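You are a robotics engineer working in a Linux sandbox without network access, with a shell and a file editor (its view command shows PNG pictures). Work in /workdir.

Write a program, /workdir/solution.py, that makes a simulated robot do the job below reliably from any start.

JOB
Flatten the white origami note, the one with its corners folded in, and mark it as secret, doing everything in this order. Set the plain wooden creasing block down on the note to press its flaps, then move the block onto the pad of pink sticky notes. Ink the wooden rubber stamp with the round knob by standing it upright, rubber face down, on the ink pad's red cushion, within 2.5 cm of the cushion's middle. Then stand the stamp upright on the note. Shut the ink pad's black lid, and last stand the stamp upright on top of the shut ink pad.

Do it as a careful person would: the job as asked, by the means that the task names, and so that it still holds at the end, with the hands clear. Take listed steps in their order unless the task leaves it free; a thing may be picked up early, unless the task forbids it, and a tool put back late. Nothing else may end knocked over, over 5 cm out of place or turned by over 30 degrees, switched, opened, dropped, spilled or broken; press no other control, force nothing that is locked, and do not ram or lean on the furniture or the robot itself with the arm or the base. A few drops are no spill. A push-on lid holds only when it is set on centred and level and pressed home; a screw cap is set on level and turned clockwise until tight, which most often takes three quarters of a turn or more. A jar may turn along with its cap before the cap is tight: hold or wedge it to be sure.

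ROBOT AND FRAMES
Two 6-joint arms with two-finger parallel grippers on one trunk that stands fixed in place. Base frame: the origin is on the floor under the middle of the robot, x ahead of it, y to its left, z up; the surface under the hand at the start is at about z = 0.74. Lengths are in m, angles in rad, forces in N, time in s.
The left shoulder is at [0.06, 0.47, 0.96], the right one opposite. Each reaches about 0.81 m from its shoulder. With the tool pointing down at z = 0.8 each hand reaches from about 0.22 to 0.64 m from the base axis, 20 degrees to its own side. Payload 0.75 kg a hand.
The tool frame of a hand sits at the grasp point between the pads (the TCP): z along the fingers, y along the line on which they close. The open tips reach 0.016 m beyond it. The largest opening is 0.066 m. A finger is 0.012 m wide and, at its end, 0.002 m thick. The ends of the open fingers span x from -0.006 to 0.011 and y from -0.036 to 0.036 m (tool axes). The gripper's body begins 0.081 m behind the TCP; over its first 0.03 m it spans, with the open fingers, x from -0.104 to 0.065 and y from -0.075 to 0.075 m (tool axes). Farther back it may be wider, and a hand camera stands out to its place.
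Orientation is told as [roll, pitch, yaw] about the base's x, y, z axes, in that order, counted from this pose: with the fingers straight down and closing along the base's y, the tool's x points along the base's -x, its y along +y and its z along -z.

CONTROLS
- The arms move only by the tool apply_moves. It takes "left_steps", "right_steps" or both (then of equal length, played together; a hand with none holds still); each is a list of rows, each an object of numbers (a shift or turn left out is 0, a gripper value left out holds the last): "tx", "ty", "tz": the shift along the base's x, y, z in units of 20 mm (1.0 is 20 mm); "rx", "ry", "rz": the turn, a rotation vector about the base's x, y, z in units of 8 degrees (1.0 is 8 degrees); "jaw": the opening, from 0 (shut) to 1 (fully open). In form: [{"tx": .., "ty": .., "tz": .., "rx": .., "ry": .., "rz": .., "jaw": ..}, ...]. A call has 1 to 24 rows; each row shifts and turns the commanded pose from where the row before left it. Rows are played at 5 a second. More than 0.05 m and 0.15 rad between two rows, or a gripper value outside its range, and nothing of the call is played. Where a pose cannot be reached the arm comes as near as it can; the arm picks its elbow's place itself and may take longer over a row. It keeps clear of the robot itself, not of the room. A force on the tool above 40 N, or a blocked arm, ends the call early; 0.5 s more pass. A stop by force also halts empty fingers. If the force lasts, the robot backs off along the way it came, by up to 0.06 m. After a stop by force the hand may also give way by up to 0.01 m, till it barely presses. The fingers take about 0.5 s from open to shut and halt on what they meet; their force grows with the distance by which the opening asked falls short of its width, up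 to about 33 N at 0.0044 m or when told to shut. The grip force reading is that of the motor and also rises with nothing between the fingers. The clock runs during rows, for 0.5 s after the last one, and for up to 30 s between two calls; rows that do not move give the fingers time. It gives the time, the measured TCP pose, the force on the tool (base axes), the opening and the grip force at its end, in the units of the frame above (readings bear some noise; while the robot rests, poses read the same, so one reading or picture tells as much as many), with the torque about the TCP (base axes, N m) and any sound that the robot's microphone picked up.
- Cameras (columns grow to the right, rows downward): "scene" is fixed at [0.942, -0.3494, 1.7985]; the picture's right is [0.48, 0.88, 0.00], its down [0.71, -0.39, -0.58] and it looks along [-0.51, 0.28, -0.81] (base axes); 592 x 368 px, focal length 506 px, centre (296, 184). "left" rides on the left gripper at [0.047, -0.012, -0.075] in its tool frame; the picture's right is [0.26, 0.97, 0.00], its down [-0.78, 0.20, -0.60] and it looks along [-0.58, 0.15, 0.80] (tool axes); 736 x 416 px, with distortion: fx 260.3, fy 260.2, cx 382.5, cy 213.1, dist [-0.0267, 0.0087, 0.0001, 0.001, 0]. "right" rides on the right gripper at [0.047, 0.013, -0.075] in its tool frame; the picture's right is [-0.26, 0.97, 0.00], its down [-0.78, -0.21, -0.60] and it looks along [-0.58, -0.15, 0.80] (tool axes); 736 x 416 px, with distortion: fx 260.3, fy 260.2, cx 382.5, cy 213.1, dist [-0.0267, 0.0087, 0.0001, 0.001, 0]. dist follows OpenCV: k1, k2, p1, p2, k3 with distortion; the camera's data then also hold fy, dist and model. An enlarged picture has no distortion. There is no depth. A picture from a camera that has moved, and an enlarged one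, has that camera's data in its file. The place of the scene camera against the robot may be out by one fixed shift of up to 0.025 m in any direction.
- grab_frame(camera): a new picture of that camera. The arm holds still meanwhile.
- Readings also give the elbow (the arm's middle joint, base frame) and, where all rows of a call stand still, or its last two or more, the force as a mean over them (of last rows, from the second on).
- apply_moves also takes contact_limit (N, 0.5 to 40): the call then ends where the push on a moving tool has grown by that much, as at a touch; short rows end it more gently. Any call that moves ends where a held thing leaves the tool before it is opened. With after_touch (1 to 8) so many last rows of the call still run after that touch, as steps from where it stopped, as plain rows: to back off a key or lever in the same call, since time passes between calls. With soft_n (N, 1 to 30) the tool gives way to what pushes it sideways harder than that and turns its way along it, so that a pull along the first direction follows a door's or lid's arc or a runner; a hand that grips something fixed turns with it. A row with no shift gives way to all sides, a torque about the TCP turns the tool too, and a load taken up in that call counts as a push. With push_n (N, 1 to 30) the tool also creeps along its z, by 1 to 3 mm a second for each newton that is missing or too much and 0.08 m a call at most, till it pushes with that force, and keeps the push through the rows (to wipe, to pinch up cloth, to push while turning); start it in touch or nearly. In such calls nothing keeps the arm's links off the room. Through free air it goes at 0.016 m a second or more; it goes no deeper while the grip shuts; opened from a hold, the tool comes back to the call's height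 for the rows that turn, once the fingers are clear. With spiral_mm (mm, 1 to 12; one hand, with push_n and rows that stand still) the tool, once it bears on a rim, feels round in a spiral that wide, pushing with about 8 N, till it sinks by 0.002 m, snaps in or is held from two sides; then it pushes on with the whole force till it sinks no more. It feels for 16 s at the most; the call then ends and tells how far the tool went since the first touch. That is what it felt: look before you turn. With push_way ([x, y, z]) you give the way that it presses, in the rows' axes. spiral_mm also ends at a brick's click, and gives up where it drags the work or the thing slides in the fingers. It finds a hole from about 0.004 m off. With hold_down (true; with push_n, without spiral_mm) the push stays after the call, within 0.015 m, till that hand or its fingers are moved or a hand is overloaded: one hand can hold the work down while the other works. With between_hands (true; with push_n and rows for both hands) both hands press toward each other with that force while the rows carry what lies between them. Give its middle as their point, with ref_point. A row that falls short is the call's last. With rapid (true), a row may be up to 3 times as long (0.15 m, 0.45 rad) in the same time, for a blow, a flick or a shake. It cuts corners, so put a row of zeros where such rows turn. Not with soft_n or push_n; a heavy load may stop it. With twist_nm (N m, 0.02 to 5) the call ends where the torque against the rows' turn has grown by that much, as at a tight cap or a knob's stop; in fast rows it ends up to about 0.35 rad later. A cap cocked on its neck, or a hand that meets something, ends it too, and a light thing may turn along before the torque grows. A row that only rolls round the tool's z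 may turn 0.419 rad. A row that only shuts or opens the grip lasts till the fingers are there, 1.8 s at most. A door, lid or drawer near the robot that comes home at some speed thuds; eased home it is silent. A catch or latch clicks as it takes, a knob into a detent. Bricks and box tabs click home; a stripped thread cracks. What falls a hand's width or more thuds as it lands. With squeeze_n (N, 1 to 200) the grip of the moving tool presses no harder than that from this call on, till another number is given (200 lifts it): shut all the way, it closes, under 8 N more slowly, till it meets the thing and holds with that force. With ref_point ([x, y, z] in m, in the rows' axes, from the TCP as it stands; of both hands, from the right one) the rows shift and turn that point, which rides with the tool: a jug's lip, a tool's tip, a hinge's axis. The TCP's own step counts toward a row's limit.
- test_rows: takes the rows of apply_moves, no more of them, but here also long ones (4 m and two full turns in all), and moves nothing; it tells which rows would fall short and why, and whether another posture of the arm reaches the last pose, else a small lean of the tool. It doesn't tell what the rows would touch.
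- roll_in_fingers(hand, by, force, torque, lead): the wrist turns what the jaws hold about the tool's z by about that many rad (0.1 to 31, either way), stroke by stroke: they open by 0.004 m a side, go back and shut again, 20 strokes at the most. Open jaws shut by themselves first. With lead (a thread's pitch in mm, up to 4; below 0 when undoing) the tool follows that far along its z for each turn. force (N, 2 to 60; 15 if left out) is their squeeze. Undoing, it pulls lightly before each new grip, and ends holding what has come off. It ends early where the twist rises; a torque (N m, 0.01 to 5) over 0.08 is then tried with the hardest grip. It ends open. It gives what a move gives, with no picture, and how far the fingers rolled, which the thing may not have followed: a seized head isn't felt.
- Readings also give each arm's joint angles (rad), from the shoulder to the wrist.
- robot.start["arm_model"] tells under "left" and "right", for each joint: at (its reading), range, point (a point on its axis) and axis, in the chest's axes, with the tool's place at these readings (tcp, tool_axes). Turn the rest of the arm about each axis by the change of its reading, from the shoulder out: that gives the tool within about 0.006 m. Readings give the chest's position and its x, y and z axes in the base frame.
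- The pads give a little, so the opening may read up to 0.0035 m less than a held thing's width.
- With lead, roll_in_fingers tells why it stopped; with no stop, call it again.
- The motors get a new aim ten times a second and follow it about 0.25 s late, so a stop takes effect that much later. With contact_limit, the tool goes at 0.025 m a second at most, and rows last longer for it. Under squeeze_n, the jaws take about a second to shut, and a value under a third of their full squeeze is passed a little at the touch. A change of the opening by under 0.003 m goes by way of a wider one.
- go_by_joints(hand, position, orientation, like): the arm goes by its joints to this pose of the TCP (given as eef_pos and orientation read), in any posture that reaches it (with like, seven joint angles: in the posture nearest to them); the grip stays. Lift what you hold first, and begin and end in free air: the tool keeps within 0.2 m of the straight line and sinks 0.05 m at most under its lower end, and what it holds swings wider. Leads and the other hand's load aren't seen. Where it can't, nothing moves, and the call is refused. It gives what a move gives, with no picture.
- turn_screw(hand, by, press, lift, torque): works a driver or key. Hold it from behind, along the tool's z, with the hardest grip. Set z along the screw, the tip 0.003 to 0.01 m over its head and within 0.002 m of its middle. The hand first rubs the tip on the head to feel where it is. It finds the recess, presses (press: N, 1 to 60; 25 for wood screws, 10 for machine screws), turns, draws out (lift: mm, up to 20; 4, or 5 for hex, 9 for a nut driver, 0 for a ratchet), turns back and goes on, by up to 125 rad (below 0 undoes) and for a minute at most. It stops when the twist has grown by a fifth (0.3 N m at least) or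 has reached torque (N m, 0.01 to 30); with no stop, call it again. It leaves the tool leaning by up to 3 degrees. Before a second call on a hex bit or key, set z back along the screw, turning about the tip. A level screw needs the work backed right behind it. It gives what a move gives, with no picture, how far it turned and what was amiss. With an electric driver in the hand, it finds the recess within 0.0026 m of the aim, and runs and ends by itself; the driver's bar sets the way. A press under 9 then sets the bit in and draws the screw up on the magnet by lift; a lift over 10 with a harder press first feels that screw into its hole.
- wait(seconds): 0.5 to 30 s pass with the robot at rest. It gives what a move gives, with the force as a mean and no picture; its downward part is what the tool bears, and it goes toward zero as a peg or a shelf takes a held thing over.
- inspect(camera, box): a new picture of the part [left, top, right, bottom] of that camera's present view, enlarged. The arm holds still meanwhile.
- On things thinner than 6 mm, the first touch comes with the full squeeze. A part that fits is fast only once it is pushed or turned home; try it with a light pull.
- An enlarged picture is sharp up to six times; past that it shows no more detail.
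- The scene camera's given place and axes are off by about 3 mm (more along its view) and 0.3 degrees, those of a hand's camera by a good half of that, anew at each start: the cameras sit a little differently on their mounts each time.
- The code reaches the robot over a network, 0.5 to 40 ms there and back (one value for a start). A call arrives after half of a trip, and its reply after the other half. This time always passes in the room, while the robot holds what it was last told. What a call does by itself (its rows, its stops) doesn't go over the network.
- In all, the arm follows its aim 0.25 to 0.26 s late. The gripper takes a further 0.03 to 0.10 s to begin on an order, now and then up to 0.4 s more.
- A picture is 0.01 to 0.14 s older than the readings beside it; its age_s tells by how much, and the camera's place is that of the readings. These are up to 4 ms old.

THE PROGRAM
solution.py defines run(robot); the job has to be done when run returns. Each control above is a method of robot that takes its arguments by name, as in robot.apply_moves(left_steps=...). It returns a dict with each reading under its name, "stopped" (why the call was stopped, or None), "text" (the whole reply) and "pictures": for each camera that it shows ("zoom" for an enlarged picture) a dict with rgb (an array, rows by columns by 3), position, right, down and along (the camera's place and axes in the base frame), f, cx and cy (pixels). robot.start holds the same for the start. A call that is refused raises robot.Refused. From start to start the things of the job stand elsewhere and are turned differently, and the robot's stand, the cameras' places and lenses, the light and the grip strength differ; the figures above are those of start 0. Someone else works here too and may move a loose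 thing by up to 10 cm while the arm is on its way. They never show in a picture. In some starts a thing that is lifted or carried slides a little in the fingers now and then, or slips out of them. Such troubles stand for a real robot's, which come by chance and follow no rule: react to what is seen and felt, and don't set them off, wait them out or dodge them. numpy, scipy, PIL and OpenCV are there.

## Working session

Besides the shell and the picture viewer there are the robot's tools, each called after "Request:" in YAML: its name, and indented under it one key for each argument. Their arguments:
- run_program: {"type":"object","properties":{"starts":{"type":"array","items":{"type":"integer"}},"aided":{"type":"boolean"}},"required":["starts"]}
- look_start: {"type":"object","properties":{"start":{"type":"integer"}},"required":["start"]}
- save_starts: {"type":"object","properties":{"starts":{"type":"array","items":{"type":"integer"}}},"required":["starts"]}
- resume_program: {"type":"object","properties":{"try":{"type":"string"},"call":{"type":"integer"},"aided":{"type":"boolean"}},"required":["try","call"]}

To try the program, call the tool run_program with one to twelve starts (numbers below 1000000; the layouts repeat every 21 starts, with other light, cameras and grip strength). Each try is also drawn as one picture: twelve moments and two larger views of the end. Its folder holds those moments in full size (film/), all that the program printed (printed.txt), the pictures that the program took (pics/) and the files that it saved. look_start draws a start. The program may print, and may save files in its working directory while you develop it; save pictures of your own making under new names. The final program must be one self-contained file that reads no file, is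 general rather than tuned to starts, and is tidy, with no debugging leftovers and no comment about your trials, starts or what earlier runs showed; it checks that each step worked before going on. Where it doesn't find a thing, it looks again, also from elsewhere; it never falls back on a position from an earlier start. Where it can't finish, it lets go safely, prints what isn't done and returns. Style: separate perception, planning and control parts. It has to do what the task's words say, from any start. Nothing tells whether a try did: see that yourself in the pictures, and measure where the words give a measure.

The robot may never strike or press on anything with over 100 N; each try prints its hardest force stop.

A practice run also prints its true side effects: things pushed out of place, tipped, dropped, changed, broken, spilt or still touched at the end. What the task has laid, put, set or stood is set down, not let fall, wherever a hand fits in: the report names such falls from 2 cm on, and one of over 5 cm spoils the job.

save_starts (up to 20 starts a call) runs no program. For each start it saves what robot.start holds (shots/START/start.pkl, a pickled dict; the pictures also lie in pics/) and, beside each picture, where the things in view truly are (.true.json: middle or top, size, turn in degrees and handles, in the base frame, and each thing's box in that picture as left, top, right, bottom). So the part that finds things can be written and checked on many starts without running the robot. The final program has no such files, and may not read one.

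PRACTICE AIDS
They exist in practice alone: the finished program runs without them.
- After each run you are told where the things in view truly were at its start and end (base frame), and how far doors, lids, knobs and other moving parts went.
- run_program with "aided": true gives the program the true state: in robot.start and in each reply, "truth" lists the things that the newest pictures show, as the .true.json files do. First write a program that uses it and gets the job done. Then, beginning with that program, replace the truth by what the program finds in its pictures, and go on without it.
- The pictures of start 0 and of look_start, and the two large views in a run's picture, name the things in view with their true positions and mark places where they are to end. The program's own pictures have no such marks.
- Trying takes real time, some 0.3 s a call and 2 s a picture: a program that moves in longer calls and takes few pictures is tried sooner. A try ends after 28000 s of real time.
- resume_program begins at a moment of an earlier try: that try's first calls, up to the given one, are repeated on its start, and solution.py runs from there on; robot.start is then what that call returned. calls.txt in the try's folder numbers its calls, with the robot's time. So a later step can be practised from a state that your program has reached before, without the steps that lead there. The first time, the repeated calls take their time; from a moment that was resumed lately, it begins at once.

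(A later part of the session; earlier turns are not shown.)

View /workdir/dev/v/m1.png

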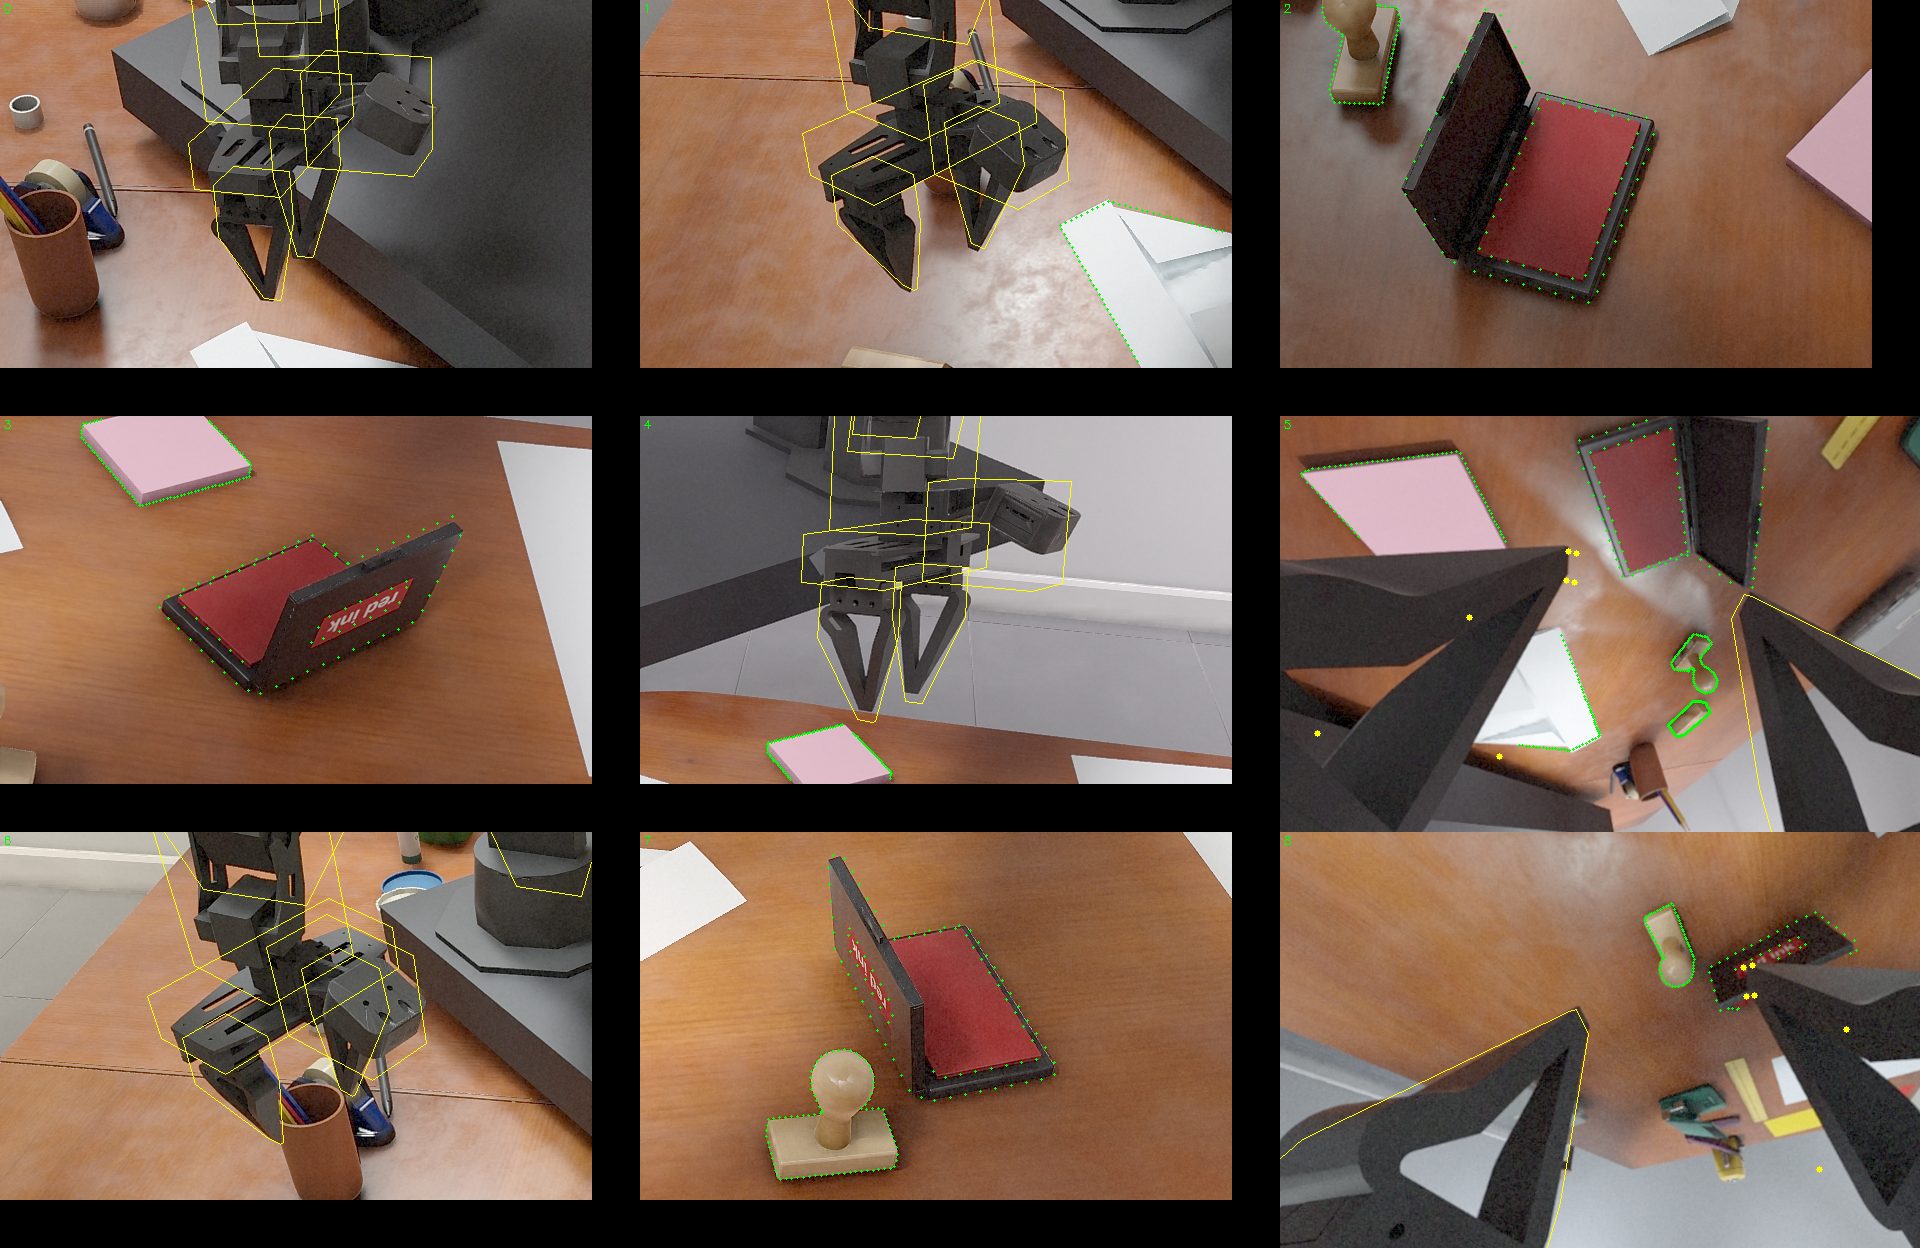

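```bash
cd /workdir && ls -la . src dev runs && cat src/a_geometry.py
```

```text
.:
total 36
drwxr-xr-x  8 agent agent 4096 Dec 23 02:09 .
drwxr-xr-x 22 root  root  4096 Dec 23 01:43 ..
drwxr-xr-x  3 agent agent 4096 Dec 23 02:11 dev
drwxr-xr-x  2 agent agent 4096 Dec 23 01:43 pics
drwxr-xr-x  7 agent agent 4096 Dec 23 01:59 runs
drwxr-xr-x 42 agent agent 4096 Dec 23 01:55 shots
-rw-r--r--  1 agent agent 3994 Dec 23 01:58 solution.py
drwxr-xr-x  2 agent agent 4096 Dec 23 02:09 src
drwxr-xr-x  3 agent agent 4096 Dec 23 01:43 start0

dev:
total 128
drwxr-xr-x 3 agent agent  4096 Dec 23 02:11 .
drwxr-xr-x 8 agent agent  4096 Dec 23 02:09 ..
-rw-r--r-- 1 agent agent  1341 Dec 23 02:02 an1.py
-rw-r--r-- 1 agent agent   722 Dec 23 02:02 an2.py
-rw-r--r-- 1 agent agent   404 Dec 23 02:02 an3.py
-rw-r--r-- 1 agent agent  1046 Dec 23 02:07 col.py
-rw-r--r-- 1 agent agent  1648 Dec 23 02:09 common.py
-rw-r--r-- 1 agent agent  1461 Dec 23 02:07 fric.py
-rw-r--r-- 1 agent agent 47116 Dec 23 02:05 herr.pkl
-rw-r--r-- 1 agent agent  3699 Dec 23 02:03 herr.py
-rw-r--r-- 1 agent agent 10470 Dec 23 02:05 herr.txt
-rw-r--r-- 1 agent agent   995 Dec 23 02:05 jfit.py
-rw-r--r-- 1 agent agent  2902 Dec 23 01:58 kin0.py
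-rw-r--r-- 1 agent agent   826 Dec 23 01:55 mont.py
-rw-r--r-- 1 agent agent  2741 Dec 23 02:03 shape.py
-rw-r--r-- 1 agent agent  1892 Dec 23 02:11 t_cal.py
-rw-r--r-- 1 agent agent   675 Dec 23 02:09 t_scene.py
drwxr-xr-x 2 agent agent  4096 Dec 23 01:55 v
-rw-r--r-- 1 agent agent  3339 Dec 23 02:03 vis0.py

runs:
total 28
drwxr-xr-x 7 agent agent 4096 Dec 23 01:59 .
drwxr-xr-x 8 agent agent 4096 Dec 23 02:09 ..
drwxr-xr-x 4 agent agent 4096 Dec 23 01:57 003_start7
drwxr-xr-x 4 agent agent 4096 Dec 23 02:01 004_start14
drwxr-xr-x 4 agent agent 4096 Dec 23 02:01 004_start15
drwxr-xr-x 4 agent agent 4096 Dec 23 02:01 004_start20
drwxr-xr-x 4 agent agent 4096 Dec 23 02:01 004_start5

src:
total 48
drwxr-xr-x 2 agent agent  4096 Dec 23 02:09 .
drwxr-xr-x 8 agent agent  4096 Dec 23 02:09 ..
-rw-r--r-- 1 agent agent 11814 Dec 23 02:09 a_geometry.py
-rw-r--r-- 1 agent agent 27125 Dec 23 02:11 b_perception.py
"""Press the origami note flat, stamp it and put block and stamp away.

Parts: geometry and shapes, kinematics, perception, planning, control, and the job itself.
Poses are 4 x 4 matrices in the base frame; lengths are in m, angles in rad.
"""
from dataclasses import dataclass, field
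from functools import cached_property, lru_cache
from itertools import product

import cv2
import numpy as np
from numpy.linalg import inv, norm
from scipy.optimize import least_squares
from scipy.spatial import ConvexHull
from scipy.spatial.transform import Rotation

BLOCK, STAMP, NOTE, STICKY, PAD = "creasing block", "rubber stamp", "folded note", "sticky notes", "ink pad"
THINGS = (NOTE, PAD, STICKY, STAMP, BLOCK)
DESK_Z = 0.74
WORK_AREA = ((0.17, 0.76), (-0.52, 0.40))
DEG = np.pi / 180
X, Y, Z = 0, 1, 2


class Setback(Exception):
    """A step went wrong in a way that a fresh look and another attempt may mend."""


class Impossible(Exception):
    """The job cannot be finished."""


# ======================================================================================
# Geometry and shapes
# ======================================================================================

def turn(axis, angle):
    """Pose (or stack of poses) turned about a coordinate axis."""
    angle = np.asarray(angle, float)
    pose = np.broadcast_to(np.eye(4), angle.shape + (4, 4)).copy()
    i, j = (axis + 1) % 3, (axis + 2) % 3
    pose[..., i, i] = pose[..., j, j] = np.cos(angle)
    pose[..., j, i] = np.sin(angle)
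    pose[..., i, j] = -np.sin(angle)
    return pose


def shift(x, y, z):
    pose = np.eye(4)
    pose[:3, 3] = x, y, z
    return pose


def twist(step):
    """Pose from three shifts and a rotation vector."""
    pose = shift(*step[:3])
    pose[:3, :3] = cv2.Rodrigues(np.array(step[3:], float))[0]
    return pose


def carry(pose, points):
    """Points given in a pose's frame, in the outer frame."""
    return np.asarray(points) @ pose[:3, :3].T + pose[:3, 3]


def turn_between(start, end):
    return Rotation.from_matrix(end[:3, :3] @ start[:3, :3].T).as_rotvec()


def gap(first, second):
    """Level distance between two poses."""
    return norm(first[:2, 3] - second[:2, 3])


def lean(pose):
    """Angle between a pose's z and the vertical."""
    return np.arccos(np.clip(pose[..., 2, 2], -1, 1))


def spun(pose, angle):
    """A pose turned about the vertical through its origin."""
    middle = shift(*pose[:3, 3])
    return middle @ turn(Z, angle) @ inv(middle) @ pose


def ramp(value, zero, one):
    return np.clip((value - zero) / (one - zero), 0, 1)


class Convex:
    """A convex solid, as corners and bounding planes."""

    def __init__(self, corners, planes=None):
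        self.corners = np.asarray(corners, float)
        if planes is None:
            planes = np.unique(ConvexHull(self.corners).equations.round(6), axis=0)
        self.planes = planes
        self.middle = (self.corners.min(0) + self.corners.max(0)) / 2
        self.radius = norm(self.corners - self.middle, axis=1).max()

    def moved(self, pose):
        return Convex(carry(pose, self.corners), self.planes @ inv(pose))

    def grown(self, margin):
        solid = Convex(self.corners, self.planes - [0, 0, 0, margin])
        solid.radius += 2 * margin
        return solid

    def distance(self, points):
        """Lower bound of each point's distance; negative inside."""
        return (points @ self.planes[:, :3].T + self.planes[:, 3]).max(-1)

    def hides(self, eye, points):
        """Whether the solid lies between the eye and each point."""
        at_eye = self.planes[:, :3] @ eye + self.planes[:, 3]
        fall = at_eye - (points @ self.planes[:, :3].T + self.planes[:, 3]) + 1e-12
        crossing = at_eye / fall
        enter = np.where(fall > 0, crossing, 0).max(1)
        leave = np.where(fall < 0, crossing, 1).min(1)
        return np.maximum(enter, 0) < np.minimum(leave, 0.9995)

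    def skin(self, spacing):
        """Points spread over the surface, corners included."""
        points = []
        for triangle in self.corners[ConvexHull(self.corners).simplices]:
            n = int(np.ceil(2 * norm(triangle - np.roll(triangle, 1, 0), axis=1).max() / spacing))
            shares = [(i, j, n - i - j) for i in range(n + 1) for j in range(n + 1 - i)]
            points.append(np.array(shares) @ triangle / n)
        points = np.vstack(points)
        _, kept = np.unique(np.round(points / spacing), axis=0, return_index=True)
        return np.vstack([self.corners, points[kept]])


def box(xs, ys, zs):
    return Convex(list(product(xs, ys, zs)))


def slab(length, width, bottom, top):
    return box((-length / 2, length / 2), (-width / 2, width / 2), (bottom, top))


def lathe(profile, sides=16):
    """Solid of revolution about z from (radius, height) pairs."""
    angles = np.arange(sides) * 2 * np.pi / sides
    return Convex([(r * np.cos(a), r * np.sin(a), z) for r, z in profile for a in angles])


# A shape is a list of (colour, solids) layers, with its origin in the middle of its underside.
KNOB_HEIGHT = 0.0575
STICKY_TOP, CUSHION_TOP, LID_TOP, NOTE_TOP = 0.010, 0.013, 0.016, 0.001
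HINGE = shift(0, 0.037, 0.008)
LID_OPEN = 100 * DEG
POT_RADIUS, POT_HEIGHT, PENCIL_HEIGHT = 0.03, 0.095, 0.175

BLOCK_SECTION = ((-0.017, 0), (0.017, 0), (0.017, 0.021), (0.014, 0.024), (-0.0055, 0.024), (-0.008, 0.0215))
KNOB_PROFILE = ((0.007, 0.035), (0.0133, 0.05), (0.0149, 0.055), (0.0149, 0.06), (0.0133, 0.065),
                (0.0095, 0.07), (0.003, 0.074))
NOTE_HALF = ((0.1397, -0.054, 0), (0.1397, 0, 0), (0.1397, -0.001, 0.009), (0.0317, 0.108, 0))
SHAPES = {
    BLOCK: [("wood", [Convex([(x, y, z) for x in (-0.0425, 0.0425) for y, z in BLOCK_SECTION])])],
    STAMP: [("wood", [slab(0.059, 0.0275, 0.003, 0.016), lathe(((0.009, 0.016), (0.007, 0.035))),
                      lathe(KNOB_PROFILE)])],
    STICKY: [("pink", [slab(0.076, 0.076, 0, STICKY_TOP)])],
    NOTE: [("white", [Convex([(side * x, y, z) for side in (-1, 1) for x, y, z in NOTE_HALF])])],
}
LID = slab(0.112, 0.075, 0.008, LID_TOP)
PLATFORM = box((-0.2, 0.172), (-0.62, 0.62), (0.77, 0.832))


def lid_pose(angle):
    """Where the shut lid's frame goes, in the pad's frame, when the lid is opened by an angle."""
    return HINGE @ turn(X, -angle) @ inv(HINGE)


@lru_cache(maxsize=None)
def pad_shape(lid_angle):
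    opened = lid_pose(lid_angle)
    return [("black", [slab(0.11, 0.072, 0, 0.008), LID.moved(opened)]),
            ("red", [slab(0.097, 0.058, 0.009, CUSHION_TOP)]),
            ("red", [slab(0.06, 0.02, LID_TOP + 0.0002, LID_TOP + 0.0004).moved(opened)])]


def solids_of(shape, pose):
    return [solid.moved(pose) for _, solids in shape for solid in solids]


FULL_OPENING = 0.066
TIP_REACH = 0.016
FINGER_SECTIONS = ((TIP_REACH, -0.006, 0.006, 0.003), (-0.045, -0.02, 0.02, 0.036), (-0.081, -0.02, 0.02, 0.034))
HAND_BODY = [box((-0.03, 0.03), (-0.075, 0.075), (-0.112, -0.081)),
             box((-0.104, -0.03), (-0.024, 0.024), (-0.145, -0.081)),
             box((-0.035, 0.035), (-0.035, 0.035), (-0.22, -0.112))]
HAND_CAMERA = box((0.03, 0.065), (-0.03, 0.03), (-0.105, -0.066))


@lru_cache(maxsize=None)
def fingers(opening_mm):
    """The two fingers in the tool frame."""
    return [Convex([(x, side * (opening_mm / 2000 + y), z) for z, low, high, thickness in FINGER_SECTIONS
                    for x in (low, high) for y in (0, thickness)]) for side in (-1, 1)]


@dataclass
class World:
    """What is known about the desk."""
    poses: dict = field(default_factory=dict)
    lid_angle: float = LID_OPEN
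    clutter: list = field(default_factory=list)

    def shape(self, name):
        return pad_shape(self.lid_angle) if name == PAD else SHAPES[name]

    def solids(self, without=()):
        things = [solid for name, pose in self.poses.items() if name not in without
                  for solid in solids_of(self.shape(name), pose)]
        return things + self.clutter + [PLATFORM]

    def support(self, point):
        """The thing (None: the desk) that bears what stands over a point, and the height of its top."""
        pad_top = CUSHION_TOP if self.lid_angle > 0 else LID_TOP
        for name, top in ((PAD, pad_top), (STICKY, STICKY_TOP), (NOTE, NOTE_TOP)):
            if name in self.poses:
                x, y, _ = carry(inv(self.poses[name]), point)
                if self.shape(name)[0][1][0].distance(np.array([x, y, 0])) < 1e-5:
                    return name, DESK_Z + top
        return None, DESK_Z


# ======================================================================================
# Kinematics
# ======================================================================================

TOOL_DOWN = np.diag([-1.0, 1.0, -1.0, 1.0])
FLANGE = turn(Y, -np.pi / 2) @ TOOL_DOWN
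MOVING_JOINTS = [0, 1, 3, 4, 5, 6]


class Chain:
    """One arm's links. A posture holds waist, shoulder, elbow, forearm roll, wrist bend and wrist roll."""

    def __init__(self, model, chest):
        point, axis, tcp = np.array(model["point"]), np.array(model["axis"]), np.array(model["tcp"])
        upper, fore, hand = point[3] - point[1], point[5] - point[3], tcp - point[5]
        self.shoulder = point[1] + chest
        self.upper, self.fore, self.hand = norm(upper), norm(fore), norm(hand)
        self.signs = np.sign([axis[0, Z], 1, 1, axis[4] @ fore, 1, axis[6] @ hand])
        self.crank = np.arctan2(upper @ np.cross(axis[1], [0, 0, 1]), upper[Z]) - model["at"][1]
        self.limits = np.sort(np.array(model["range"])[MOVING_JOINTS] * self.signs[:, None], axis=1)

    def posture(self, readings):
        return np.array(readings)[MOVING_JOINTS] * self.signs

    def links(self, posture):
        """Poses of the upper arm (along its z), the forearm (along its x) and the tool."""
        q = np.moveaxis(np.asarray(posture), -1, 0)
        upper = shift(*self.shoulder) @ turn(Z, q[0]) @ turn(Y, q[1] + self.crank)
        fore = upper @ shift(0, 0, self.upper) @ turn(Y, q[2] - self.crank - np.pi / 2)
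        wrist = fore @ shift(self.fore, 0, 0) @ turn(X, q[3]) @ turn(Y, q[4]) @ turn(X, q[5])
        return upper, fore, wrist @ shift(self.hand, 0, 0) @ FLANGE

    def tool(self, posture):
        return self.links(posture)[2]

    def wrist(self, tool):
        """The wrist's centre, counted from the shoulder."""
        return tool[..., :3, 3] - self.hand * tool[..., :3, Z] - self.shoulder

    def solve(self, tool):
        """The posture, elbow up and wrist bent forward, that comes nearest to a tool pose."""
        x, y, z = np.moveaxis(self.wrist(tool), -1, 0)
        span = np.clip(np.sqrt(x * x + y * y + z * z), 0.05, self.upper + self.fore - 0.004)
        at_shoulder = np.arccos((self.upper ** 2 + span ** 2 - self.fore ** 2) / (2 * self.upper * span))
        at_elbow = np.arccos((self.upper ** 2 + self.fore ** 2 - span ** 2) / (2 * self.upper * self.fore))
        waist = np.arctan2(y, x)
        shoulder = np.arctan2(np.hypot(x, y), z) - at_shoulder - self.crank
        elbow = np.pi - at_elbow + self.crank
        rest = turn(Y, np.pi / 2 - shoulder - elbow) @ turn(Z, -waist) @ tool @ FLANGE.T
        return np.stack([waist, shoulder, elbow, np.arctan2(rest[..., 1, 0], -rest[..., 2, 0]),
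                         np.arccos(np.clip(rest[..., 0, 0], -1, 1)),
                         np.arctan2(rest[..., 0, 1], rest[..., 0, 2])], axis=-1)

    def solids(self, posture, opening):
        """Fingers, hand and arm links as solids."""
        upper, fore, tool = self.links(posture)
        thick = (-0.035, 0.035)
        return ([solid.moved(tool) for solid in fingers(round(opening * 1000)) + HAND_BODY]
                + [box(thick, thick, (-0.1, self.upper + 0.03)).moved(upper),
                   box((-0.03, self.fore + 0.02), thick, thick).moved(fore)])
```

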